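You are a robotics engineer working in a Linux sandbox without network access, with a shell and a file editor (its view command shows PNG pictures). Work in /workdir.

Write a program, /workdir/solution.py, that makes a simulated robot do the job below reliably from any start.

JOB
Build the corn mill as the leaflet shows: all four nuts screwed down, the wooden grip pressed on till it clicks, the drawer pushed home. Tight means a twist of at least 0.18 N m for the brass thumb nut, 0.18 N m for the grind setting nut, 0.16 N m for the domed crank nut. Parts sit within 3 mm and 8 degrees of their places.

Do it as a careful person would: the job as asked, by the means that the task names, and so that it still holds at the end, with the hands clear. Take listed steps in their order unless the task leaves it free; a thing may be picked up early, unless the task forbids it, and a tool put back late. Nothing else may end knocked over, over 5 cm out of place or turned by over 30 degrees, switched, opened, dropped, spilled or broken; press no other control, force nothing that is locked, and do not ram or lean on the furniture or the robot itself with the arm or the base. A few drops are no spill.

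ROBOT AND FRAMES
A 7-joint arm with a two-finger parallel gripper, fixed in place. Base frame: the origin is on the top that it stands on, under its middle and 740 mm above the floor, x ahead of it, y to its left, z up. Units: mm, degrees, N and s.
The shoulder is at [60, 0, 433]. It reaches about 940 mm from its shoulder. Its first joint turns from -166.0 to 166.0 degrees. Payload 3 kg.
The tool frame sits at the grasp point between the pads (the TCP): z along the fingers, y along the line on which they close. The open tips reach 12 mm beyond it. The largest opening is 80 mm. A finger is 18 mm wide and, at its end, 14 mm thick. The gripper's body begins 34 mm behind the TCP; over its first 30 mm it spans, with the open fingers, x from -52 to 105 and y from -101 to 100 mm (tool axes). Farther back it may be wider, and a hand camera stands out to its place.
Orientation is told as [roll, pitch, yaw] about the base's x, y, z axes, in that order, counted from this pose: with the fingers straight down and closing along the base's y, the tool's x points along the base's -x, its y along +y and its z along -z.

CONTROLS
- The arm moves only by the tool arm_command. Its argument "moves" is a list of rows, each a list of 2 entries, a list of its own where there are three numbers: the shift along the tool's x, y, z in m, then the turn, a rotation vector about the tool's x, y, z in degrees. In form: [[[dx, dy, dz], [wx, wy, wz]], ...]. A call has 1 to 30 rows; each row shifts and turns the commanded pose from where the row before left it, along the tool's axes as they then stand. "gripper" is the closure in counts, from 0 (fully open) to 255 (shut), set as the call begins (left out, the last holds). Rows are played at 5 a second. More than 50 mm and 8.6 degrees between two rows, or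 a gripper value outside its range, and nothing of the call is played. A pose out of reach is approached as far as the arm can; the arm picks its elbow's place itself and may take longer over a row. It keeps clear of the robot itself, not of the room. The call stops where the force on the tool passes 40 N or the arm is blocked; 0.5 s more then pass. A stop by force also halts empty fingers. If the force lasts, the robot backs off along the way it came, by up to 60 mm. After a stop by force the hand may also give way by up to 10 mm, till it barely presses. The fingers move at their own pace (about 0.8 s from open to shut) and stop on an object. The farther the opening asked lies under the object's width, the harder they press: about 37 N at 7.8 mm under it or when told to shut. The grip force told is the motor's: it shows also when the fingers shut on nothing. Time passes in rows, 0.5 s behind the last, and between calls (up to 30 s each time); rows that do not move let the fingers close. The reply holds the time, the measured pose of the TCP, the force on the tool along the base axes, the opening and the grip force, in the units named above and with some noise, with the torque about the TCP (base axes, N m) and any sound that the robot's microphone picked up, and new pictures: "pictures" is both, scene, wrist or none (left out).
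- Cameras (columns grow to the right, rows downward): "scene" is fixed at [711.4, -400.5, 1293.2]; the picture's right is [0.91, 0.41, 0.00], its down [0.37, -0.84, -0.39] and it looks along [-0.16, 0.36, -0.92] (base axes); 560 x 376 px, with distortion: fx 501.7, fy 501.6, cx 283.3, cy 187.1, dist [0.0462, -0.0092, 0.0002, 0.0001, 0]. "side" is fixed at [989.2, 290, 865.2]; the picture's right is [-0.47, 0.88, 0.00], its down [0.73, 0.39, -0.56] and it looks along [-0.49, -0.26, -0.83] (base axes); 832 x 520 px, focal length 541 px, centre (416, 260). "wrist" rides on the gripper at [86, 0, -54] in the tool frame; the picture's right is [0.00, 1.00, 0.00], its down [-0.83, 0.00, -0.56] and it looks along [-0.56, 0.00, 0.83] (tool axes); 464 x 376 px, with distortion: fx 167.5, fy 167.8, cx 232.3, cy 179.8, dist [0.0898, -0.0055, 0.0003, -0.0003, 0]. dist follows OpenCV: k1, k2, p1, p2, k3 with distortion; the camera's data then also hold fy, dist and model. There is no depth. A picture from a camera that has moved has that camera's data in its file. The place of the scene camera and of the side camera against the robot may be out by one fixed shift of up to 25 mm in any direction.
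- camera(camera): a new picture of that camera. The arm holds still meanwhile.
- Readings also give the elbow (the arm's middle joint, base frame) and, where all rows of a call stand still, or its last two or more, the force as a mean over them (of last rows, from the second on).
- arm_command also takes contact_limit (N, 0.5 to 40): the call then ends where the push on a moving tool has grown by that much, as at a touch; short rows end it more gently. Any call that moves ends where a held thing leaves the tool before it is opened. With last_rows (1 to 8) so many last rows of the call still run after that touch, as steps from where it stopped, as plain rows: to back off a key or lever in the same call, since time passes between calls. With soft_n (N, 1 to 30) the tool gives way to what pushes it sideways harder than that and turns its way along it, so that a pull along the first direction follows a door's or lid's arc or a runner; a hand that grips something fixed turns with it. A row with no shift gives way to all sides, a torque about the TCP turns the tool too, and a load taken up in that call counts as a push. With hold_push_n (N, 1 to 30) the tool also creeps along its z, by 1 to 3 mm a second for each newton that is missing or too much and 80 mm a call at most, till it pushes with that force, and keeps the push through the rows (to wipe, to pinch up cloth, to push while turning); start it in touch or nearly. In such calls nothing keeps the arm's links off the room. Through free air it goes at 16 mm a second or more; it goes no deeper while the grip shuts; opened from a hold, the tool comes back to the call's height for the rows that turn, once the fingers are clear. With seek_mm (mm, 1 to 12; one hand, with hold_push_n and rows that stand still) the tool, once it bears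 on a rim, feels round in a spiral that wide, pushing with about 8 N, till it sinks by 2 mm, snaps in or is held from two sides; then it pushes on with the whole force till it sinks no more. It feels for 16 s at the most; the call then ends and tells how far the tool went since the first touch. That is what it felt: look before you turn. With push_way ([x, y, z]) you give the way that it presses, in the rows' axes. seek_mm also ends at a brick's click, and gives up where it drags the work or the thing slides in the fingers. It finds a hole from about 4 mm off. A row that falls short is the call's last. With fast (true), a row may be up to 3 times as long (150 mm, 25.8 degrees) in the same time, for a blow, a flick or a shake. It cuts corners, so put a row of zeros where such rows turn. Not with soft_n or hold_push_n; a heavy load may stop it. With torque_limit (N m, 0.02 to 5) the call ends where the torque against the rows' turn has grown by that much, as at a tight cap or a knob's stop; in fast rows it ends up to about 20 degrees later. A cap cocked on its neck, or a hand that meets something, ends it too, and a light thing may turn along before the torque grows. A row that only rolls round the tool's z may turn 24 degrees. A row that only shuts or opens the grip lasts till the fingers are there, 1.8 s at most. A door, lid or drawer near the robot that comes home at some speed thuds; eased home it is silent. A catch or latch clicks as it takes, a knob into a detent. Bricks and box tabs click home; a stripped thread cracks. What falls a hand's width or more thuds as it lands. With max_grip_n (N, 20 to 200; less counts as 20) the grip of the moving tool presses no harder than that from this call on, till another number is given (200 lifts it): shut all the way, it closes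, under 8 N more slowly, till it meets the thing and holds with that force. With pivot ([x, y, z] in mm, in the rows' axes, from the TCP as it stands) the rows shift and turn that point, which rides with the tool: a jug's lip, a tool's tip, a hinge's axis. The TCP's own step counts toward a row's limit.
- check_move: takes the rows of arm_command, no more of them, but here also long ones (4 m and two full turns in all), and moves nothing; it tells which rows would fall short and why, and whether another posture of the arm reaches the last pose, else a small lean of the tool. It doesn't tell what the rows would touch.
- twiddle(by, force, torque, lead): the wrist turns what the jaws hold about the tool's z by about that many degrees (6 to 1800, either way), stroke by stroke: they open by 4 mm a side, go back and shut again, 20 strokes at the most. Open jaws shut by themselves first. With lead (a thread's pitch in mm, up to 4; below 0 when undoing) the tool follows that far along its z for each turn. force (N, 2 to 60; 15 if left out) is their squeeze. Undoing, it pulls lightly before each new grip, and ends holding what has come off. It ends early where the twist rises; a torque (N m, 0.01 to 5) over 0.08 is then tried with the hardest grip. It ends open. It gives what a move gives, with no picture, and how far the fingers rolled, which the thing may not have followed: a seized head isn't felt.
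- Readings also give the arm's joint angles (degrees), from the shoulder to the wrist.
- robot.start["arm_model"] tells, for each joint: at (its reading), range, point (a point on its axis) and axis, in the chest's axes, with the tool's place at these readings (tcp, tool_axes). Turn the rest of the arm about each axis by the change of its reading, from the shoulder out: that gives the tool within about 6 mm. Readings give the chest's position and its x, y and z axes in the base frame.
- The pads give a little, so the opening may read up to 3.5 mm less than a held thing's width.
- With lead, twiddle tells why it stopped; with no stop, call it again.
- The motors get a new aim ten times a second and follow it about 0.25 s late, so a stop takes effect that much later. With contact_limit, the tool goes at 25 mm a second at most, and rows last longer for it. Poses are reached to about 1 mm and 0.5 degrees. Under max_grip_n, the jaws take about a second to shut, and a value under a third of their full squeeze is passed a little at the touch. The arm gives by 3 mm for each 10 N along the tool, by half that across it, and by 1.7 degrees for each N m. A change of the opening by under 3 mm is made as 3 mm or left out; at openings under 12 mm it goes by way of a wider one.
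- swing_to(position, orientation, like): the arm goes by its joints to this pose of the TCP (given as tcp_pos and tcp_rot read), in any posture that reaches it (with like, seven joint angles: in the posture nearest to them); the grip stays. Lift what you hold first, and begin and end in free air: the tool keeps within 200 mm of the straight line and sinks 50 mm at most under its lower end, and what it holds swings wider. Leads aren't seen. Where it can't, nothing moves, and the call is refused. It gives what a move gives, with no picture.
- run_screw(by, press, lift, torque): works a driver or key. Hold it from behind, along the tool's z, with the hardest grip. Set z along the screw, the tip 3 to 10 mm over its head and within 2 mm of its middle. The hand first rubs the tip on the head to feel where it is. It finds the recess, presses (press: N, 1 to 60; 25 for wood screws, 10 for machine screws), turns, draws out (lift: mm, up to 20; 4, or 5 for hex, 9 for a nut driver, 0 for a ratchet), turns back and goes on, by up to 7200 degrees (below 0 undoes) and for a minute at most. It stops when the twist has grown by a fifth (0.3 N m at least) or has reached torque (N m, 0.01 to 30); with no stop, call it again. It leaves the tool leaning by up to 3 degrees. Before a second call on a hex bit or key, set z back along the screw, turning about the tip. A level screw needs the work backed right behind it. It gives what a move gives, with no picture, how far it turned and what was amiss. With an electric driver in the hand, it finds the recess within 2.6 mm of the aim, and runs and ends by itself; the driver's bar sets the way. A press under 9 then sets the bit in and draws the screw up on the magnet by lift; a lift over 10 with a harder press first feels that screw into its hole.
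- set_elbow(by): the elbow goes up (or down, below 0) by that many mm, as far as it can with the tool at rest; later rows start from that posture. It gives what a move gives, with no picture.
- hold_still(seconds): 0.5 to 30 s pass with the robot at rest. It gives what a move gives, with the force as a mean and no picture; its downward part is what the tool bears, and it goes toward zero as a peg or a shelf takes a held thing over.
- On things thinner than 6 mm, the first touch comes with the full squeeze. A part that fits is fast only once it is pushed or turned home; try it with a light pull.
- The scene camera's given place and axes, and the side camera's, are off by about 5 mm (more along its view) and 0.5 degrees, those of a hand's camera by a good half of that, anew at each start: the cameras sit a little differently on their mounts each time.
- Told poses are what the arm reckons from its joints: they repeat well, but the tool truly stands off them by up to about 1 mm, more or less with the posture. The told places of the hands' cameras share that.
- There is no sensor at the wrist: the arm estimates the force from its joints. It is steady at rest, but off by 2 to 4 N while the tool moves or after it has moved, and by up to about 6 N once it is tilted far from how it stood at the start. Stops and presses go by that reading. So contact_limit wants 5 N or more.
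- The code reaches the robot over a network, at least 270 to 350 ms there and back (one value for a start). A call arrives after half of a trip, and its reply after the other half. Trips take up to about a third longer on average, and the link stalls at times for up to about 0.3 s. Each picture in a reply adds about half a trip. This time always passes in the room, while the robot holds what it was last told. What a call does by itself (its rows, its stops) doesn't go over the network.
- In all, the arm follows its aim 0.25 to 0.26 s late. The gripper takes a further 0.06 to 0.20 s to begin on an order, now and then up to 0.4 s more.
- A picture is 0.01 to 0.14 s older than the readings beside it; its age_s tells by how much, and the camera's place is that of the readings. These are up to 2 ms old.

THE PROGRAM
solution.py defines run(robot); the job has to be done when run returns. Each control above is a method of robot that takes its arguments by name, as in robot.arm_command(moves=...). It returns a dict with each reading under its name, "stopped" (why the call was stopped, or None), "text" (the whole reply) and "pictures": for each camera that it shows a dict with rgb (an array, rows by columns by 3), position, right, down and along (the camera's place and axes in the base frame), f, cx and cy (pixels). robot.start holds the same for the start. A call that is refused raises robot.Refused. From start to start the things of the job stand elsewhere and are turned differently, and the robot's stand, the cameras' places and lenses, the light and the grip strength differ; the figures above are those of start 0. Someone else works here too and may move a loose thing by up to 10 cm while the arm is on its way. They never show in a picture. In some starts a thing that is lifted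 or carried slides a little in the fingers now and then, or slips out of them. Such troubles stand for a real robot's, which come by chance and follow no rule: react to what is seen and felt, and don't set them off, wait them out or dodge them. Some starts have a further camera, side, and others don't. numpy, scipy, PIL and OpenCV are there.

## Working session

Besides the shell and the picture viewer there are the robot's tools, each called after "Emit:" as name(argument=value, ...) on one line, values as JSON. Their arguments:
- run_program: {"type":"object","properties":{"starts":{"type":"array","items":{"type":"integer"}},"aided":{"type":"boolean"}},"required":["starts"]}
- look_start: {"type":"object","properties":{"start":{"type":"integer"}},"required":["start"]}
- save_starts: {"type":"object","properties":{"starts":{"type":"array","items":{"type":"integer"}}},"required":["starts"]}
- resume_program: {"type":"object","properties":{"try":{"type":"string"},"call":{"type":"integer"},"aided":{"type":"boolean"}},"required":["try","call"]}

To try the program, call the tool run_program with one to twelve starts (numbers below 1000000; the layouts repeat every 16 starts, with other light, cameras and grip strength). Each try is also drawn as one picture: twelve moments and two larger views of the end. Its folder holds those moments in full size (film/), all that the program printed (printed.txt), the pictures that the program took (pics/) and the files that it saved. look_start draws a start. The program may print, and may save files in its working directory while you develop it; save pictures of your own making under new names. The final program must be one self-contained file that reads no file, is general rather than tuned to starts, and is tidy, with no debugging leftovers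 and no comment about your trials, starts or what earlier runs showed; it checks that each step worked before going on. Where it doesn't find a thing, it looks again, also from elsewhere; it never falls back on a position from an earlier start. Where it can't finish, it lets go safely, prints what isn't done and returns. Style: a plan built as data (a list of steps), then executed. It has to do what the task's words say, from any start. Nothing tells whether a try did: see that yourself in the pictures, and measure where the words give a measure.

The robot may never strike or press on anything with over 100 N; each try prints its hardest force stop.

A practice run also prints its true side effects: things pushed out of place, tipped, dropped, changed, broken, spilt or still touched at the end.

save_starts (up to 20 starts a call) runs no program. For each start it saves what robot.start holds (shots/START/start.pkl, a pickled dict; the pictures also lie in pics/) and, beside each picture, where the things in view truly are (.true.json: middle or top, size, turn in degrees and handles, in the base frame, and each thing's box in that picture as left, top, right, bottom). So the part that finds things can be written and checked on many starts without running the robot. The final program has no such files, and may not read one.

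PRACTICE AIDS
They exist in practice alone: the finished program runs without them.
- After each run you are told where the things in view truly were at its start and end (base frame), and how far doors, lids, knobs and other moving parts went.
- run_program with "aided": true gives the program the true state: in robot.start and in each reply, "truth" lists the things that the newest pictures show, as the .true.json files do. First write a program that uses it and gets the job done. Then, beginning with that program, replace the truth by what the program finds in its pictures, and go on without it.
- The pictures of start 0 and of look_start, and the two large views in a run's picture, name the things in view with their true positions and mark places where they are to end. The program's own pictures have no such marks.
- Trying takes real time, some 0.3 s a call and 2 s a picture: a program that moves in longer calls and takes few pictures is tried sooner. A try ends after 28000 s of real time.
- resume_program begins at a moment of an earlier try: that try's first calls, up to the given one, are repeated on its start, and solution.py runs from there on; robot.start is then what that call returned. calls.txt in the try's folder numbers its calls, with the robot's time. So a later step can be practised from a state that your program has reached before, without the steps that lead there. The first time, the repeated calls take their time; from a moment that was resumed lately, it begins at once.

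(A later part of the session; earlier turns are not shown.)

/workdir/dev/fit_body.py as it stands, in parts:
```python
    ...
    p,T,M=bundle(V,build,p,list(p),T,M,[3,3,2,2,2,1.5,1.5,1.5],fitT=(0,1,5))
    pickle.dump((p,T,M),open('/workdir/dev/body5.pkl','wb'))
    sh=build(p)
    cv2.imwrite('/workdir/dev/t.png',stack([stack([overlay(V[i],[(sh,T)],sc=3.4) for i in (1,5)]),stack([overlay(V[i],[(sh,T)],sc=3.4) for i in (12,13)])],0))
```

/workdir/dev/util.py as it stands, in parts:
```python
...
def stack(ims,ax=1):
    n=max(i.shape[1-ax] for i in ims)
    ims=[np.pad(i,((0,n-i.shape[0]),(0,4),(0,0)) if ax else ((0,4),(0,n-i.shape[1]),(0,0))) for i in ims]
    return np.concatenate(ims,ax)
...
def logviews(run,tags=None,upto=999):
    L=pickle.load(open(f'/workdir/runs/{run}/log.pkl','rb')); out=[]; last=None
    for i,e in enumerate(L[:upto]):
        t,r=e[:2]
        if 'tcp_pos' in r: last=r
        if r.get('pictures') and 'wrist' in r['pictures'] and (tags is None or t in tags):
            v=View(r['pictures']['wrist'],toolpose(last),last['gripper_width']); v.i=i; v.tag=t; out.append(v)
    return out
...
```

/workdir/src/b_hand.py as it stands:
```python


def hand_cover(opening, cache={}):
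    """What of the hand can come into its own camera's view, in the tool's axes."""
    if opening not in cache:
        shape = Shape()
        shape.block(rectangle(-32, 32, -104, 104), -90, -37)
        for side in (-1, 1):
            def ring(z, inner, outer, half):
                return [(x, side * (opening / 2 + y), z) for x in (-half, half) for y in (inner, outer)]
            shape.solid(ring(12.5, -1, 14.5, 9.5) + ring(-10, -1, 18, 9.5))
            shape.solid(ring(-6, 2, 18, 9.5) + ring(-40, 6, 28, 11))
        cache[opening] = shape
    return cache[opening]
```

Emit:
run_program(starts=[4], aided=true)

```text
start 4: the program ran to its end; ended at 180 s after 95 calls; force stops 0; side effects: none; picture: runs/006_start4/film.png
truly, at the start (base frame, mm): corn mill body middle [575.0, -122.0, 96.0], turned -175.0 degrees; meal drawer middle [895.0, -40.0, 31.0], turned 177.0 degrees; burr spring middle [389.0, -35.0, 16.0], turned 178.0 degrees; ring burr middle [772.0, -10.0, 20.0], turned 177.0 degrees; cone burr middle [386.0, -150.0, 35.0], turned 178.0 degrees; mill hopper middle [833.0, -169.0, 35.0], turned 177.0 degrees; mill crank middle [318.0, 32.0, 32.0], turned 178.0 degrees; brass thumb nut middle [319.0, -33.0, 16.0], turned 178.0 degrees; brass thumb nut middle [249.0, -31.0, 16.0], turned 178.0 degrees; grind setting nut middle [316.0, -138.0, 16.0], turned 178.0 degrees; domed crank nut middle [768.0, -80.0, 19.0], turned 177.0 degrees; wooden crank grip middle [246.0, -136.0, 27.0], turned 178.0 degrees; mill crank board middle [318.0, -68.0, 9.0], turned 178.0 degrees; corn mill leaflet middle [615.0, -380.0, 133.0], turned -179.0 degrees
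truly, at the end (base frame, mm): corn mill body middle [575.0, -122.0, 96.0], turned -175.0 degrees; meal drawer middle [895.0, -40.0, 31.0], turned 177.0 degrees; burr spring middle [576.0, -127.0, 88.0], turned -170.0 degrees; ring burr middle [576.0, -127.0, 92.0], turned -174.0 degrees; cone burr middle [576.0, -127.0, 123.0], turned -175.0 degrees; mill hopper middle [833.0, -169.0, 35.0], turned 177.0 degrees; mill crank middle [318.0, 32.0, 32.0], turned 178.0 degrees; brass thumb nut middle [319.0, -33.0, 16.0], turned 178.0 degrees; brass thumb nut middle [249.0, -31.0, 16.0], turned 178.0 degrees; grind setting nut middle [316.0, -138.0, 16.0], turned 178.0 degrees; domed crank nut middle [768.0, -80.0, 19.0], turned 177.0 degrees; wooden crank grip middle [246.0, -136.0, 27.0], turned 178.0 degrees; corn mill leaflet middle [615.0, -380.0, 133.0], turned -179.0 degrees; mill hopper board middle [837.0, -99.0, 7.0], turned 177.0 degrees; mill crank board middle [318.0, -68.0, 9.0], turned 178.0 degrees
,0.09,-0.09] w79.6 g0.1 j7 -58
#74 camera {'camera': 'wrist'}
LOC cone burr [384.77, -149.88, 8.0] yaw 178.00 lean 0.00 0.6627218127250671
#75 arm2 {'gripper': 111} t148 p[384.6,-149.0,92.1] r[0.2,-0.1,-2.0] F[0.2,-0.6,1.8] M[-0.01,0.04,-0.12] w44.5 g0.1 j7 -69
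#76 arm5 {'contact_limit': 10} t150 p[384.4,-149.1,62.1] r[0.3,0.0,-2.0] F[-1.0,-0.7,-0.1] M[0.14,-0.07,-0.04] w44.5 g0.1 j7 -77
#77 arm2  t151 p[385.4,-149.8,62.1] r[0.3,0.0,-1.9] F[-1.0,-0.7,-0.2] M[0.11,-0.03,-0.01] w44.5 g0.0 j7 -76
#78 arm2  t153 p[384.1,-150.0,62.1] r[0.2,0.0,-2.0] F[-0.4,-0.7,-0.4] M[0.1,-0.02,-0.06] w44.5 g0.1 j7 -77
#79 arm2  t154 p[384.9,-149.7,61.8] r[0.3,0.0,-1.9] F[-0.5,-0.7,0.0] M[0.06,-0.03,-0.08] w44.5 g0.0 j7 -76
#80 arm1 {'gripper': 255,'max_grip_n': 200} t156 p[384.9,-149.8,61.8] r[0.3,-0.1,-2.0] F[-0.6,-0.8,0.1] M[0.07,-0.03,-0.04] w17.0 g30.8 j7 -76
#81 arm2  t157 p[384.9,-149.8,61.8] r[0.3,-0.1,-2.0] F[-0.4,-0.9,-0.1] M[0.06,-0.05,-0.04] w17.0 g31.4 j7 -76
HELD cone burr [0.22, -0.36, 53.8] yaw -180.00 lean 0.32
#82 camera {'camera': 'wrist'}
INHAND cone burr [-0.26  1.43 -0.34  0.55 -0.5  -0.  ] 0.55
#83 arm14  t161 p[575.5,-127.2,250.6] r[0.3,-0.3,5.1] F[-1.1,-0.2,-1.3] M[-0.01,-0.26,-0.04] w17.0 g31.4 j7 -33
#84 arm2  t162 p[575.4,-127.2,250.7] r[0.3,-0.3,5.1] F[-1.3,-0.1,-1.4] M[-0.02,-0.28,-0.04] w17.0 g30.9 j7 -33
#85 arm2  t164 p[576.4,-127.7,250.6] r[0.3,-0.3,5.1] F[-0.7,-0.9,-1.6] M[0.08,-0.1,-0.05] w17.0 g31.2 j7 -33
#86 arm2  t165 p[576.3,-127.8,251.3] r[0.3,-0.3,5.1] F[-1.0,-0.9,-1.6] M[0.09,-0.16,-0.05] w17.0 g31.2 j7 -33
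#87 arm2  t166 p[575.1,-126.6,250.8] r[0.3,-0.3,5.1] F[-0.8,-1.2,-1.0] M[0.15,-0.09,-0.11] w17.0 g31.2 j7 -33
#88 camera {'camera': 'wrist'}
INHAND cone burr [-0.48  0.98 -0.5   0.2  -0.5   0.  ] 0.58
#89 arm10 {'contact_limit': 6} t169 p[575.7,-127.6,236.3] r[0.3,-0.3,5.1] F[-0.3,-0.1,-0.2] M[0.03,-0.09,-0.01] w17.0 g30.4 j7 -34
#90 arm27 {'contact_limit': 6} t176 p[575.5,-126.8,161.0] r[0.3,-0.3,5.1] F[-0.5,-1.2,1.3] M[0.09,-0.09,-0.12] w17.0 g30.9 j7 -42
#91 camera {'camera': 'wrist'}
#92 arm1 {'gripper': 156} t177 p[575.5,-126.5,160.9] r[0.3,-0.3,5.1] F[-0.6,-0.9,2.4] M[0.07,-0.07,-0.1] w30.9 g0.1 j7 -42
#93 arm4 {'gripper': 0} t179 p[575.4,-126.7,225.1] r[0.3,0.1,5.2] F[-0.5,-0.8,-0.5] M[0.13,0.04,-0.09] w79.9 g0.1 j7 -36
#94 camera {'camera': 'wrist'}
#95 camera {'camera': 'scene'}
TRUTH {'name': 'cone burr', 'centre': [576.0, -127.0, 123.0], 'size': [35.0, 33.0, 54.0], 'yaw': -175.0, 'tilt': 0, 'foot_top_z': [96.0, 150.0]}
```

```bash
cd /workdir; grep -vE "^#[0-9]+ (camera|arm2  )" runs/006_start4/printed.txt | cut -c1-200 | sed 's/ M\[[^]]*\]//' | head -72; cat > dev/tagm.py <<'E'
import sys; sys.path.insert(0,'/workdir/dev')
from util import *
# tagm.py run cols scale x0,y0,x1,y1 tagprefix...
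run,cols,sc,box=sys.argv[1],int(sys.argv[2]),float(sys.argv[3]),list(map(int,sys.argv[4].split(',')))
V=[v for v in logviews(run) if any(v.tag.startswith(t) or str(v.i+1)==t for t in sys.argv[5:])]
ims=[]
for v in V:
    c=cv2.resize(v.rgb[box[1]:box[3],box[0]:box[2],::-1][::-1,::-1],None,fx=sc,fy=sc,interpolation=cv2.INTER_CUBIC); c=(255*(c/255.)**.75).astype(np.uint8).copy()
    cv2.putText(c,f'{v.i+1} {v.tag}',(4,14),0,.5,(255,255,0),1); ims.append(c)
cv2.imwrite('/workdir/dev/t.png',stack([stack(ims[i:i+cols]) for i in range(0,len(ims),cols)],0))
E
python3 dev/tagm.py 006_start4 4 2.2 152,120,312,290 held low after
```

```text
#1 arm22  t5 p[575.1,-126.9,225.1] r[-0.2,0.2,-113.6] F[-1.4,-1.0,-1.0] w79.9 g0.0 j7 87
#3 arm16  t10 p[575.6,-127.0,225.6] r[0.1,0.0,-23.7] F[-0.7,-0.6,0.7] w79.9 g0.0 j7 3
#5 arm16  t14 p[575.6,-126.5,225.1] r[0.3,-0.1,66.4] F[-0.4,0.2,0.0] w79.9 g0.1 j7 -81
#7 arm16  t19 p[575.4,-127.4,225.0] r[-0.1,0.1,156.2] F[-1.9,-0.8,-0.4] w79.9 g0.1 j7 -166
CAL [-3.148, -2.001, -1.387, -0.238, 0.216, 0.244] [575.73, -127.12, np.float64(-174.82)] 0.5720702409744263
#9 arm30  t26 p[559.7,42.4,60.4] r[0.1,0.0,5.2] F[0.1,-0.1,-1.0] w79.9 g0.1 j7 1
#10 arm1 {'gripper': 255} t28 p[559.7,42.4,60.5] r[0.1,0.0,5.2] F[0.2,-0.2,-0.9] w0.0 g20.8 j7 1
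#12 arm5  t31 p[560.6,42.5,35.6] r[0.1,0.0,5.2] F[-1.6,0.0,-0.2] w0.0 g21.7 j7 2
#13 arm29 {'contact_limit': 5} t36 p[560.6,42.4,12.5] r[0.1,0.0,5.2] F[-1.3,-0.2,2.4] w0.0 g21.9 j7 2
     > stopped in row 19: the force on the tool changed by as much as was asked; the commanded pose now lies on the row's line, as far along as the tool got
TOUCH 0 12.5
#15 arm8  t40 p[559.8,43.0,60.5] r[-0.2,45.1,5.2] F[-0.4,-1.0,-1.6] w0.0 g21.2 j7 1
#16 arm5  t41 p[560.0,42.8,35.4] r[-0.2,45.1,5.2] F[-1.0,-1.8,-1.6] w0.0 g20.6 j7 1
#17 arm29 {'contact_limit': 5} t46 p[560.7,42.3,15.1] r[-0.2,45.1,5.2] F[-0.1,-0.1,-0.3] w0.0 g21.8 j7 1
     > stopped in row 17: the force on the tool changed by as much as was asked; the commanded pose now lies on the row's line, as far along as the tool got
TOUCH 45 15.1
#19 arm3  t48 p[559.3,41.6,60.4] r[0.2,54.9,5.2] F[-0.9,-1.9,-1.1] w0.0 g21.3 j7 0
#20 arm5  t50 p[559.5,42.0,34.3] r[0.2,54.9,5.2] F[0.0,0.7,-0.5] w0.0 g21.2 j7 0
#21 arm29 {'contact_limit': 5} t54 p[559.7,42.1,16.6] r[0.2,54.8,5.2] F[0.3,0.5,-1.6] w0.0 g21.6 j7 0
     > stopped in row 16: the force on the tool changed by as much as was asked; the commanded pose now lies on the row's line, as far along as the tool got
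TOUCH 55 16.6
#23 arm12  t59 p[559.7,42.3,60.1] r[-0.2,-20.0,5.2] F[-1.4,0.3,2.4] w0.0 g20.9 j7 2
#24 arm5  t60 p[559.7,42.1,34.9] r[-0.2,-20.0,5.2] F[-0.3,0.4,0.7] w0.0 g21.1 j7 2
#25 arm29 {'contact_limit': 5} t64 p[559.6,42.3,14.8] r[-0.2,-20.0,5.2] F[-1.4,1.2,0.4] w0.0 g21.5 j7 2
     > stopped in row 17: the force on the tool changed by as much as was asked; the commanded pose now lies on the row's line, as far along as the tool got
TOUCH -20 14.8
#27 arm3  t67 p[561.0,42.4,60.2] r[-0.1,-27.0,5.2] F[-1.6,0.2,0.2] w0.0 g20.6 j7 2
     > out of reach, approached as far as the arm can: row 2 (row 2: joint 6 at its end (1 is at the shoulder); short by 5.0 mm and 0.0 degrees)
#29 arm29 {'contact_limit': 5} t71 p[560.9,41.7,48.2] r[-0.1,-26.5,5.3] F[-0.1,0.5,1.7] w0.0 g21.3 j7 -8
     > out of reach, approached as far as the arm can: row 8 (row 8: joint 6 at its end (1 is at the shoulder); short by 4.0 mm and 0.0 degrees)
TOUCH -30 48.2
#31 arm4  t74 p[560.4,42.0,80.4] r[0.3,-0.1,5.1] F[1.0,-1.2,0.5] w0.0 g21.9 j7 -6
#32 arm1 {'gripper': 0} t75 p[560.5,42.3,80.0] r[0.3,-0.1,5.1] F[0.4,-1.4,0.4] w79.9 g0.1 j7 -6
#33 arm18  t80 p[388.8,-35.1,94.0] r[0.3,0.1,-1.8] F[-1.4,0.2,1.2] w79.9 g0.0 j7 -21
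LOC spring [388.62, -35.75, 8.0] yaw 178.00 lean 0.00 0.6644073128700256
#35 arm2 {'gripper': 127} t81 p[388.5,-35.2,50.9] r[0.3,0.2,-1.8] F[-0.2,-0.7,1.0] w40.1 g0.0 j7 -21
#36 arm5 {'contact_limit': 10} t84 p[388.8,-35.3,21.7] r[0.3,0.1,-1.8] F[0.3,-1.0,0.0] w40.1 g0.1 j7 -21
#39 arm1 {'gripper': 255,'max_grip_n': 20} t88 p[388.4,-35.8,22.1] r[0.3,0.1,-1.8] F[0.0,-1.5,-0.3] w17.0 g18.2 j7 -21
HELD spring [-0.24, -0.02, 14.1] yaw -179.80 lean 0.32
INHAND spring [ 0.01  0.57 -0.82  0.54 -1.48 -0.  ] 0.4
#42 arm15  t94 p[575.3,-127.9,210.4] r[0.6,-0.1,5.3] F[-1.3,-1.3,-0.2] w17.0 g18.7 j7 -29
INHAND spring [ 0.07 -0.54 -0.26  1.13 -0.56 -0.  ] 0.62
#46 arm10 {'contact_limit': 6} t100 p[575.4,-128.0,196.1] r[0.6,0.0,5.3] F[-1.1,-1.8,0.2] w17.0 g18.4 j7 -29
#47 arm14 {'contact_limit': 6} t103 p[576.0,-127.5,161.1] r[0.6,-0.1,5.3] F[-0.9,-0.5,0.5] w17.0 g18.2 j7 -33
#49 arm1 {'gripper': 156} t105 p[576.0,-127.4,161.1] r[0.6,-0.1,5.3] F[-0.8,-0.6,0.5] w30.9 g0.0 j7 -33
#50 arm4 {'gripper': 0} t106 p[575.2,-127.6,225.1] r[0.6,-0.1,5.4] F[-1.3,-0.4,-0.8] w79.9 g0.1 j7 -28
TRUTH {'name': 'burr spring', 'centre': [576.0, -127.0, 88.0], 'size': [18.0, 18.0, 16.0], 'yaw': -170.0, 'tilt': 0, 'foot_top_z': [80.0, 96.0]}
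#53 arm23  t113 p[772.0,-9.5,95.9] r[0.1,0.3,-93.0] F[-0.6,0.0,-0.5] w79.9 g0.1 j7 76
LOC ring burr [772.01, -8.85, 8.0] yaw 176.30 lean 0.00 0.507770836353302
#55 arm2 {'gripper': 15} t115 p[771.5,-8.8,64.6] r[0.1,0.3,-93.5] F[-0.2,-0.2,-0.5] w75.1 g0.1 j7 76
#56 arm5 {'contact_limit': 10} t117 p[771.9,-8.7,34.7] r[0.1,0.3,-93.5] F[-1.1,-0.3,0.3] w75.1 g0.0 j7 76
#57 arm1 {'gripper': 255,'max_grip_n': 200} t119 p[772.1,-8.5,34.8] r[0.1,0.3,-93.7] F[-0.8,-0.4,1.0] w51.7 g31.1 j7 77
HELD ring burr [-0.5, -0.11, 26.9] yaw 90.00 lean 0.32
INHAND ring burr [ 0.31 -0.04  0.25  1.08  0.16  0.15] 0.34
#60 arm15  t124 p[575.1,-126.7,223.8] r[0.4,0.6,-85.1] F[-1.2,-0.4,-0.7] w51.7 g30.4 j7 55
INHAND ring burr [0.7  0.41 0.14 0.88 0.27 0.33] 0.46
#66 arm10 {'contact_limit': 6} t132 p[576.0,-126.0,209.1] r[0.4,0.6,-85.1] F[-0.1,-0.1,-1.4] w51.7 g31.1 j7 54
#67 arm19 {'contact_limit': 6} t137 p[575.7,-125.7,161.9] r[0.4,0.6,-85.1] F[-1.0,-2.3,-2.0] w51.7 g30.9 j7 49
#69 arm1 {'gripper': 46} t139 p[576.0,-125.9,161.9] r[0.4,0.6,-84.6] F[-1.4,-2.6,-0.1] w65.6 g0.0 j7 49
#70 arm4 {'gripper': 0} t140 p[575.5,-125.7,225.4] r[0.1,0.5,-84.7] F[0.1,-0.9,0.3] w79.6 g0.1 j7 56
TRUTH {'name': 'burr spring', 'centre': [576.0, -127.0, 88.0], 'size': [18.0, 18.0, 16.0], 'yaw': -170.0, 'tilt': 0, 'foot_top_z': [80.0, 96.0]}
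TRUTH {'name': 'ring burr', 'centre': [576.0, -127.0, 92.0], 'size': [52.0, 60.0, 24.0], 'yaw': -174.0, 'tilt': 0, 'foot_top_z': [80.0, 104.0]}
#73 arm19  t146 p[385.7,-149.6,129.3] r[0.3,0.0,-2.0] F[1.0,-0.2,0.5] w79.6 g0.1 j7 -58
LOC cone burr [384.77, -149.88, 8.0] yaw 178.00 lean 0.00 0.6627218127250671
#75 arm2 {'gripper': 111} t148 p[384.6,-149.0,92.1] r[0.2,-0.1,-2.0] F[0.2,-0.6,1.8] w44.5 g0.1 j7 -69
#76 arm5 {'contact_limit': 10} t150 p[384.4,-149.1,62.1] r[0.3,0.0,-2.0] F[-1.0,-0.7,-0.1] w44.5 g0.1 j7 -77
#80 arm1 {'gripper': 255,'max_grip_n': 200} t156 p[384.9,-149.8,61.8] r[0.3,-0.1,-2.0] F[-0.6,-0.8,0.1] w17.0 g30.8 j7 -76
HELD cone burr [0.22, -0.36, 53.8] yaw -180.00 lean 0.32
INHAND cone burr [-0.26  1.43 -0.34  0.55 -0.5  -0.  ] 0.55
#83 arm14  t161 p[575.5,-127.2,250.6] r[0.3,-0.3,5.1] F[-1.1,-0.2,-1.3] w17.0 g31.4 j7 -33
INHAND cone burr [-0.48  0.98 -0.5   0.2  -0.5   0.  ] 0.58
#89 arm10 {'contact_limit': 6} t169 p[575.7,-127.6,236.3] r[0.3,-0.3,5.1] F[-0.3,-0.1,-0.2] w17.0 g30.4 j7 -34
```

View /workdir/dev/t.png

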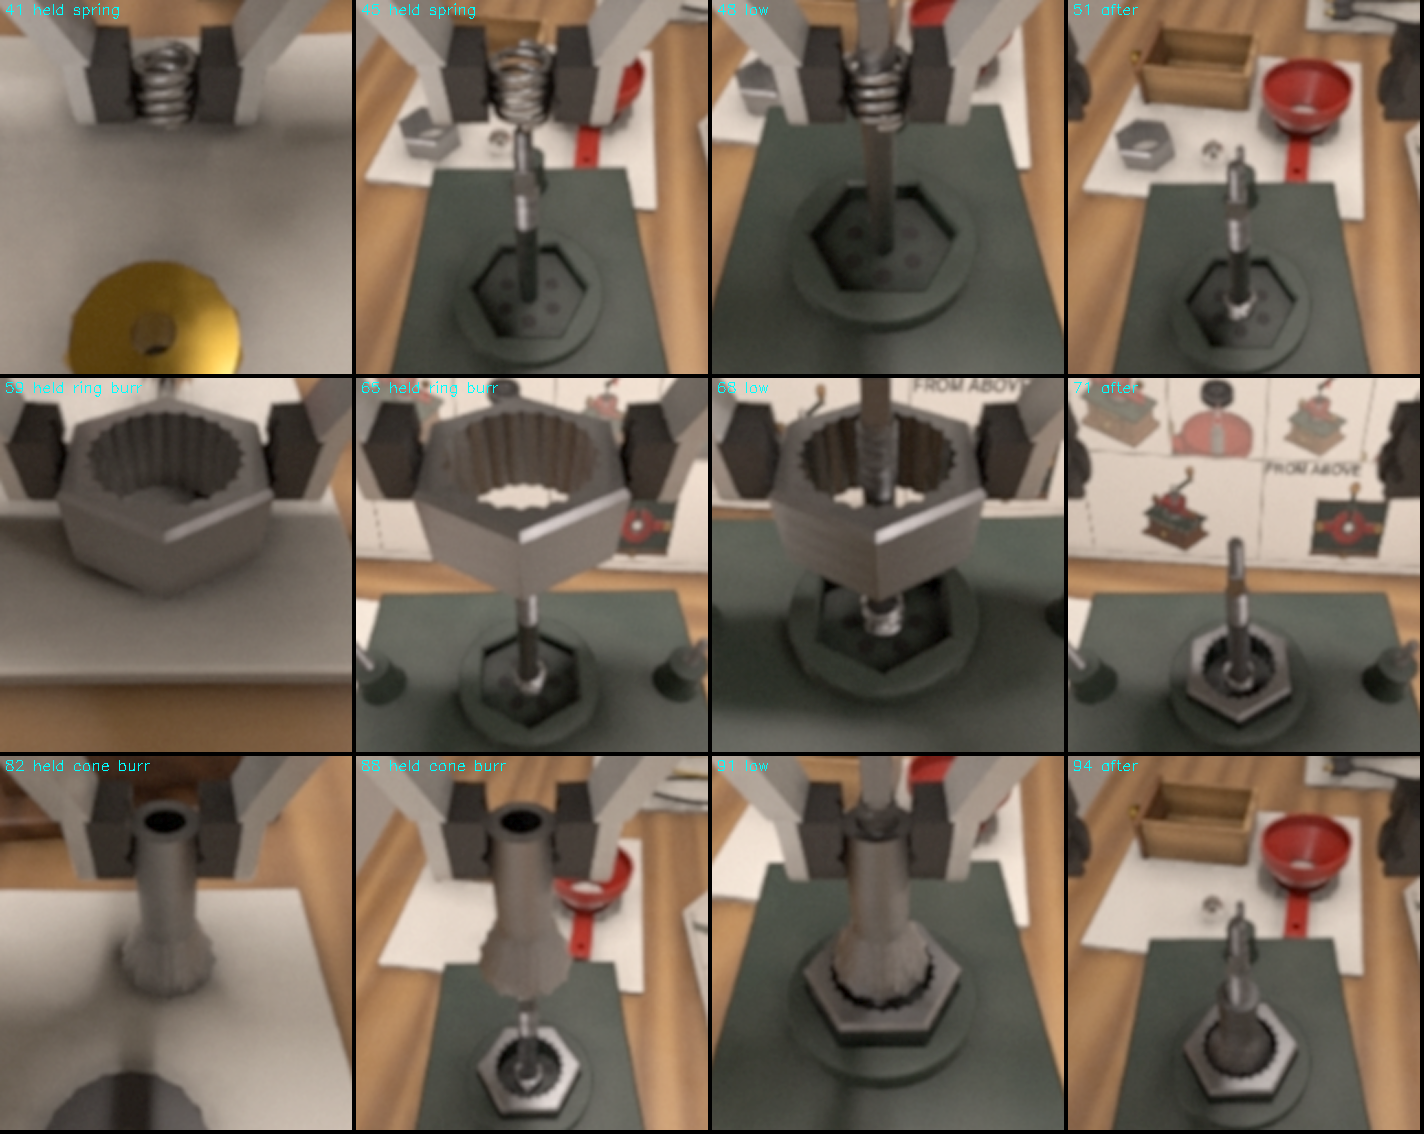

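```bash
cd /workdir && ls -la . src dev && cat dev/mk.sh && cat src/a_core.py src/b_hand.py
```

```text
.:
total 64
drwxr-xr-x  8 agent agent  4096 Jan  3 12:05 .
drwxr-xr-x 22 root  root   4096 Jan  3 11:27 ..
drwxr-xr-x  2 agent agent  4096 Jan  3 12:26 dev
drwxr-xr-x  2 agent agent  4096 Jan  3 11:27 pics
drwxr-xr-x  7 agent agent  4096 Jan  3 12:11 runs
drwxr-xr-x 18 agent agent  4096 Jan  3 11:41 shots
-rw-r--r--  1 agent agent 25691 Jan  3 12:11 solution.py
drwxr-xr-x  2 agent agent  4096 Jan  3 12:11 src
drwxr-xr-x  3 agent agent  4096 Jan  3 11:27 start0

dev:
total 6340
drwxr-xr-x 2 agent agent    4096 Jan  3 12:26 .
drwxr-xr-x 8 agent agent    4096 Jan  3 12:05 ..
-rw-r--r-- 1 agent agent    1184 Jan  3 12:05 body5.pkl
-rw-r--r-- 1 agent agent     566 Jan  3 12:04 crop.py
-rw-r--r-- 1 agent agent    1933 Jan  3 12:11 dbg.py
-rw-r--r-- 1 agent agent    2170 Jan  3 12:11 exp.py
-rw-r--r-- 1 agent agent    1600 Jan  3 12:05 fit_body.py
-rw-r--r-- 1 agent agent    3294 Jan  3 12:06 fit_parts.py
-rw-r--r-- 1 agent agent    2504 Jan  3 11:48 lib0.py
-rw-r--r-- 1 agent agent     195 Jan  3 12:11 mk.sh
-rw-r--r-- 1 agent agent     662 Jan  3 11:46 mont.py
-rw-r--r-- 1 agent agent 3989820 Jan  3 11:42 ov.png
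-rw-r--r-- 1 agent agent     879 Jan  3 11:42 ov.py
-rw-r--r-- 1 agent agent     334 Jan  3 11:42 ov2.py
-rw-r--r-- 1 agent agent    1425 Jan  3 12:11 p1.py
-rw-r--r-- 1 agent agent    3194 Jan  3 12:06 parts5.pkl
-rw-r--r-- 1 agent agent    1194 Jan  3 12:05 r1.py
-rw-r--r-- 1 agent agent 1797640 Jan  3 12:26 t.png
-rw-r--r-- 1 agent agent  621271 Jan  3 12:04 t2.png
-rw-r--r-- 1 agent agent     672 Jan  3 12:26 tagm.py
-rw-r--r-- 1 agent agent    5132 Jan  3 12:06 util.py

src:
total 40
drwxr-xr-x 2 agent agent  4096 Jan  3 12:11 .
drwxr-xr-x 8 agent agent  4096 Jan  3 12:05 ..
-rw-r--r-- 1 agent agent 10310 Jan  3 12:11 a_core.py
-rw-r--r-- 1 agent agent   616 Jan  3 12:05 b_hand.py
-rw-r--r-- 1 agent agent  2581 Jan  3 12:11 c_shapes.py
-rw-r--r-- 1 agent agent  2308 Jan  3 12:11 d_fit.py
-rw-r--r-- 1 agent agent  4348 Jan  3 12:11 e_arm.py
cd /workdir; cat src/a_core.py src/b_hand.py src/c_shapes.py src/d_fit.py src/e_arm.py dev/dbg.py dev/exp.py dev/p1.py > solution.py; python3 -c "exec(open('/workdir/solution.py').read())"; date
import cv2
import numpy as np
from scipy.spatial import ConvexHull
from scipy.spatial.transform import Rotation

# ---------------------------------------------------------------- poses (4 x 4 matrices, mm and degrees)

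DOWN = np.diag([-1.0, 1.0, -1.0, 1.0])


def pose(x=0.0, y=0.0, z=0.0, yaw=0.0, pitch=0.0, roll=0.0):
    matrix = np.eye(4)
    matrix[:3, :3] = Rotation.from_euler("xyz", [roll, pitch, yaw], degrees=True).as_matrix()
    matrix[:3, 3] = x, y, z
    return matrix


def twist(vector):
    """The pose of a shift (first three numbers) and a rotation vector (last three)."""
    matrix = np.eye(4)
    matrix[:3, :3] = Rotation.from_rotvec(vector[3:], degrees=True).as_matrix()
    matrix[:3, 3] = vector[:3]
    return matrix


def untwist(matrix):
    return np.r_[matrix[:3, 3], Rotation.from_matrix(matrix[:3, :3]).as_rotvec(degrees=True)]


def inverse(matrix):
    return np.linalg.inv(matrix)


def apply(matrix, points):
    return np.asarray(points, float) @ matrix[:3, :3].T + matrix[:3, 3]


def heading(matrix):
    return np.degrees(np.arctan2(matrix[1, 0], matrix[0, 0]))


def lean(matrix):
    return np.degrees(np.arccos(np.clip(matrix[2, 2], -1, 1)))


def wrap(angle, period=360.0):
    return (angle + period / 2) % period - period / 2


def unit(vector):
    return vector / (np.linalg.norm(vector, axis=-1, keepdims=True) + 1e-9)


# ---------------------------------------------------------------- outline models

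def rectangle(x0, x1, y0, y1):
    return [(x0, y0), (x1, y0), (x1, y1), (x0, y1)]


def regular(sides, radius, phase=0.0, at=(0.0, 0.0)):
    angles = np.radians(phase + np.arange(sides) * 360.0 / sides)
    return np.c_[np.cos(angles), np.sin(angles)] * radius + at


class Shape:
    """A thing's creases and round flanks, with the convex solids that can hide them."""

    def __init__(self, spacing=2.0):
        self.spacing = spacing
        self.points, self.tangents = np.zeros((0, 3)), np.zeros((0, 3))
        self.flanks, self.balls, self.solids = [], [], []

    def add(self, points, tangents):
        self.points = np.vstack([self.points, points])
        self.tangents = np.vstack([self.tangents, np.broadcast_to(tangents, np.shape(points))])
        return self

    def shares(self, length):
        count = max(2, int(length / self.spacing + 0.37))
        return ((np.arange(count) + 0.5) / count)[:, None]

    def line(self, a, b):
        a, b = np.array(a, float), np.array(b, float)
        return self.add(a + self.shares(np.linalg.norm(b - a)) * (b - a), unit(b - a))

    def loop(self, corners, z):
        for a, b in zip(corners, np.roll(corners, -1, axis=0)):
            self.line((*a, z), (*b, z))
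        return self

    def circle(self, radius, z, at=(0.0, 0.0)):
        angle = 2 * np.pi * self.shares(max(2 * np.pi * radius, 12 * self.spacing))
        cos, sin = np.cos(angle), np.sin(angle)
        return self.add(np.c_[at[0] + radius * cos, at[1] + radius * sin, 0 * cos + z], np.c_[-sin, cos, 0 * cos])

    def solid(self, corners):
        planes = ConvexHull(corners).equations
        self.solids.append(planes[np.unique(planes.round(4), axis=0, return_index=True)[1]])
        return self

    def block(self, corners, z0, z1):
        return self.solid([(*corner, z) for corner in corners for z in (z0, z1)])

    def prism(self, corners, z0, z1):
        for corner in corners:
            self.line((*corner, z0), (*corner, z1))
        return self.loop(corners, z0).loop(corners, z1).block(corners, z0, z1)

    def lathe(self, profile, at=(0.0, 0.0), rims=(0, -1)):
        """A turned form, from (radius, z) pairs going up; rims lists the pairs that show as creases."""
        for (r0, z0), (r1, z1) in zip(profile, profile[1:]):
            self.flanks.append((at, r0, z0, r1, z1))
            self.solid([(*c, z) for r, z in ((r0, z0), (r1, z1)) for c in regular(14, r, 0, at)])
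        for index in rims:
            self.circle(*profile[index], at)
        return self

    def ball(self, radius, z):
        self.balls.append((np.array([0.0, 0.0, z]), radius))
        rings = [(radius * np.cos(angle), z + radius * np.sin(angle)) for angle in np.radians([-70, -35, 0, 35, 70])]
        return self.solid([(*corner, height) for r, height in rings for corner in regular(10, r)])

    def edges(self, eye):
        """The creases, and the contours of flanks and balls as seen from the eye."""
        points, tangents = [self.points], [self.tangents]
        for centre, radius in self.balls:
            sight, share = unit(eye - centre), radius / np.linalg.norm(eye - centre)
            across = unit(np.cross(sight, (0.01, 0.02, 1.0)))
            angle = 2 * np.pi * self.shares(2 * np.pi * radius)
            spokes = np.cos(angle) * across + np.sin(angle) * np.cross(sight, across)
            points.append(centre + radius * (share * sight + np.sqrt(max(1 - share ** 2, 0)) * spokes))
            tangents.append(np.cross(sight, spokes))
        for at, r0, z0, r1, z1 in self.flanks:
            towards = eye[:2] - at
            cosine = (r0 + (r1 - r0) * (eye[2] - z0) / (z1 - z0)) / (np.linalg.norm(towards) + 1e-9)
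            for side in (-1, 1) if abs(cosine) < 0.97 else ():
                angle = np.arctan2(towards[1], towards[0]) + side * np.arccos(cosine)
                a, b = (np.array([at[0] + r * np.cos(angle), at[1] + r * np.sin(angle), z])
                        for r, z in ((r0, z0), (r1, z1)))
                points.append(a + self.shares(np.hypot(r1 - r0, z1 - z0)) * (b - a))
                tangents.append(np.broadcast_to(unit(b - a), points[-1].shape))
        return np.vstack(points), np.vstack(tangents)

    def hides(self, points, eye, margin=-0.25):
        """Which of the points lie behind one of the solids, grown by the margin."""
        hidden = np.zeros(len(points), bool)
        for planes in self.solids:
            start = points @ planes[:, :3].T + planes[:, 3] - margin
            end = eye @ planes[:, :3].T + planes[:, 3] - margin
            crossing = start / np.where(np.abs(start - end) < 1e-9, 1e-9, start - end)
            enter = np.where(start > 0, np.where(end > 0, 2.0, crossing), 0.0).max(axis=1)
            leave = np.where((start <= 0) & (end > 0), crossing, 1.0).min(axis=1)
            hidden |= enter < leave
        return hidden


# ---------------------------------------------------------------- pictures

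class View:
    """A picture with its camera; a hand camera's view also knows where the tool stood."""

    def __init__(self, picture, tool=None, opening=None):
        self.rgb = np.asarray(picture["rgb"])
        self.image = cv2.GaussianBlur(self.rgb.astype(np.float32), (0, 0), 0.6)
        axes = np.array([picture["right"], picture["down"], picture["along"]], float).T
        self.told = np.eye(4)
        self.told[:3, :3] = Rotation.from_matrix(axes).as_matrix()
        self.told[:3, 3] = picture["position"]
        self.focal = np.array([picture["f"], picture.get("fy", picture["f"])])
        self.centre = np.array([picture["cx"], picture["cy"]])
        self.dist = np.array(picture.get("dist", np.zeros(5)), float)
        self.tool, self.opening = tool, opening
        self.camera = self.told

    def correct(self, mount):
        self.camera = self.told @ mount
        return self

    def pixels(self, local):
        """The pixels of points given in the camera's own axes."""
        depth = np.maximum(local[..., 2], 1.0)
        x, y = np.clip(local[..., 0] / depth, -2, 2), np.clip(local[..., 1] / depth, -2, 2)
        k1, k2, p1, p2, k3 = self.dist
        r2 = x * x + y * y
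        gain = 1 + r2 * (k1 + r2 * (k2 + r2 * k3))
        bent = np.stack([x * gain + 2 * p1 * x * y + p2 * (r2 + 2 * x * x),
                         y * gain + p1 * (r2 + 2 * y * y) + 2 * p2 * x * y], axis=-1)
        return bent * self.focal + self.centre

    def project(self, points):
        return self.pixels(apply(inverse(self.camera), points))

    def inside(self, pixels, border=3):
        height, width = self.rgb.shape[:2]
        return ((pixels >= border) & (pixels <= (width - 1 - border, height - 1 - border))).all(axis=-1)

    def sample(self, pixels, image=None):
        pixels = pixels.astype(np.float32)
        return cv2.remap(self.image if image is None else image, pixels[..., 0], pixels[..., 1],
                         cv2.INTER_CUBIC, borderMode=cv2.BORDER_REPLICATE)

    def outline(self, shape, place, others=()):
        """The shape's visible edge points (in its own axes), their pixels and their normals."""
        eye = self.camera[:3, 3]
        own_eye = apply(inverse(place), eye)
        points, tangents = shape.edges(own_eye)
        world = apply(place, points)
        pixels = self.project(world)
        along = self.project(apply(place, points + 0.5 * tangents)) - pixels
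        keep = self.inside(pixels) & ~shape.hides(points, own_eye)
        keep &= (world - eye) @ self.camera[:3, 2] > 20
        if self.tool is not None:
            others = [*others, (hand_cover(round(self.opening)), self.tool)]
        for other, there in others:
            back = inverse(there)
            keep &= ~other.hides(apply(back, world), apply(back, eye), 0.8)
        return np.flatnonzero(keep), points[keep], pixels[keep], unit(along[keep]) @ [[0, 1], [-1, 0]]

    def find_edges(self, pixels, normals, reach):
        """How far along each normal the nearest clear edge lies, and how clear it is (0 to 1)."""
        steps = np.arange(-np.ceil(2 * reach) - 2, np.ceil(2 * reach) + 2.5) / 2
        profile = self.sample(pixels[:, None] + steps[:, None] * normals[:, None])
        slope = np.linalg.norm(profile[:, 2:] - profile[:, :-2], axis=2)
        before, middle, after = slope[:, :-2], slope[:, 1:-1], slope[:, 2:]
        peaks = (middle >= before) & (middle > after)
        merit = peaks * np.sqrt(middle) * np.exp(-(steps[2:-2] / reach) ** 2)
        rows, best = np.arange(len(pixels)), merit.argmax(axis=1)
        before, middle, after = before[rows, best], middle[rows, best], after[rows, best]
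        offset = steps[2:-2][best] + 0.25 * (before - after) / np.minimum(before - 2 * middle + after, -1e-6)
        found = peaks[rows, best]
        return np.where(found, offset, 0.0), found * middle ** 2 / (middle ** 2 + 8.0 ** 2)


def hand_cover(opening, cache={}):
    """What of the hand can come into its own camera's view, in the tool's axes."""
    if opening not in cache:
        shape = Shape()
        shape.block(rectangle(-32, 32, -104, 104), -90, -37)
        for side in (-1, 1):
            def ring(z, inner, outer, half):
                return [(x, side * (opening / 2 + y), z) for x in (-half, half) for y in (inner, outer)]
            shape.solid(ring(12.5, -1, 14.5, 9.5) + ring(-10, -1, 18, 9.5))
            shape.solid(ring(-6, 2, 18, 9.5) + ring(-40, 6, 28, 11))
        cache[opening] = shape
    return cache[opening]
```

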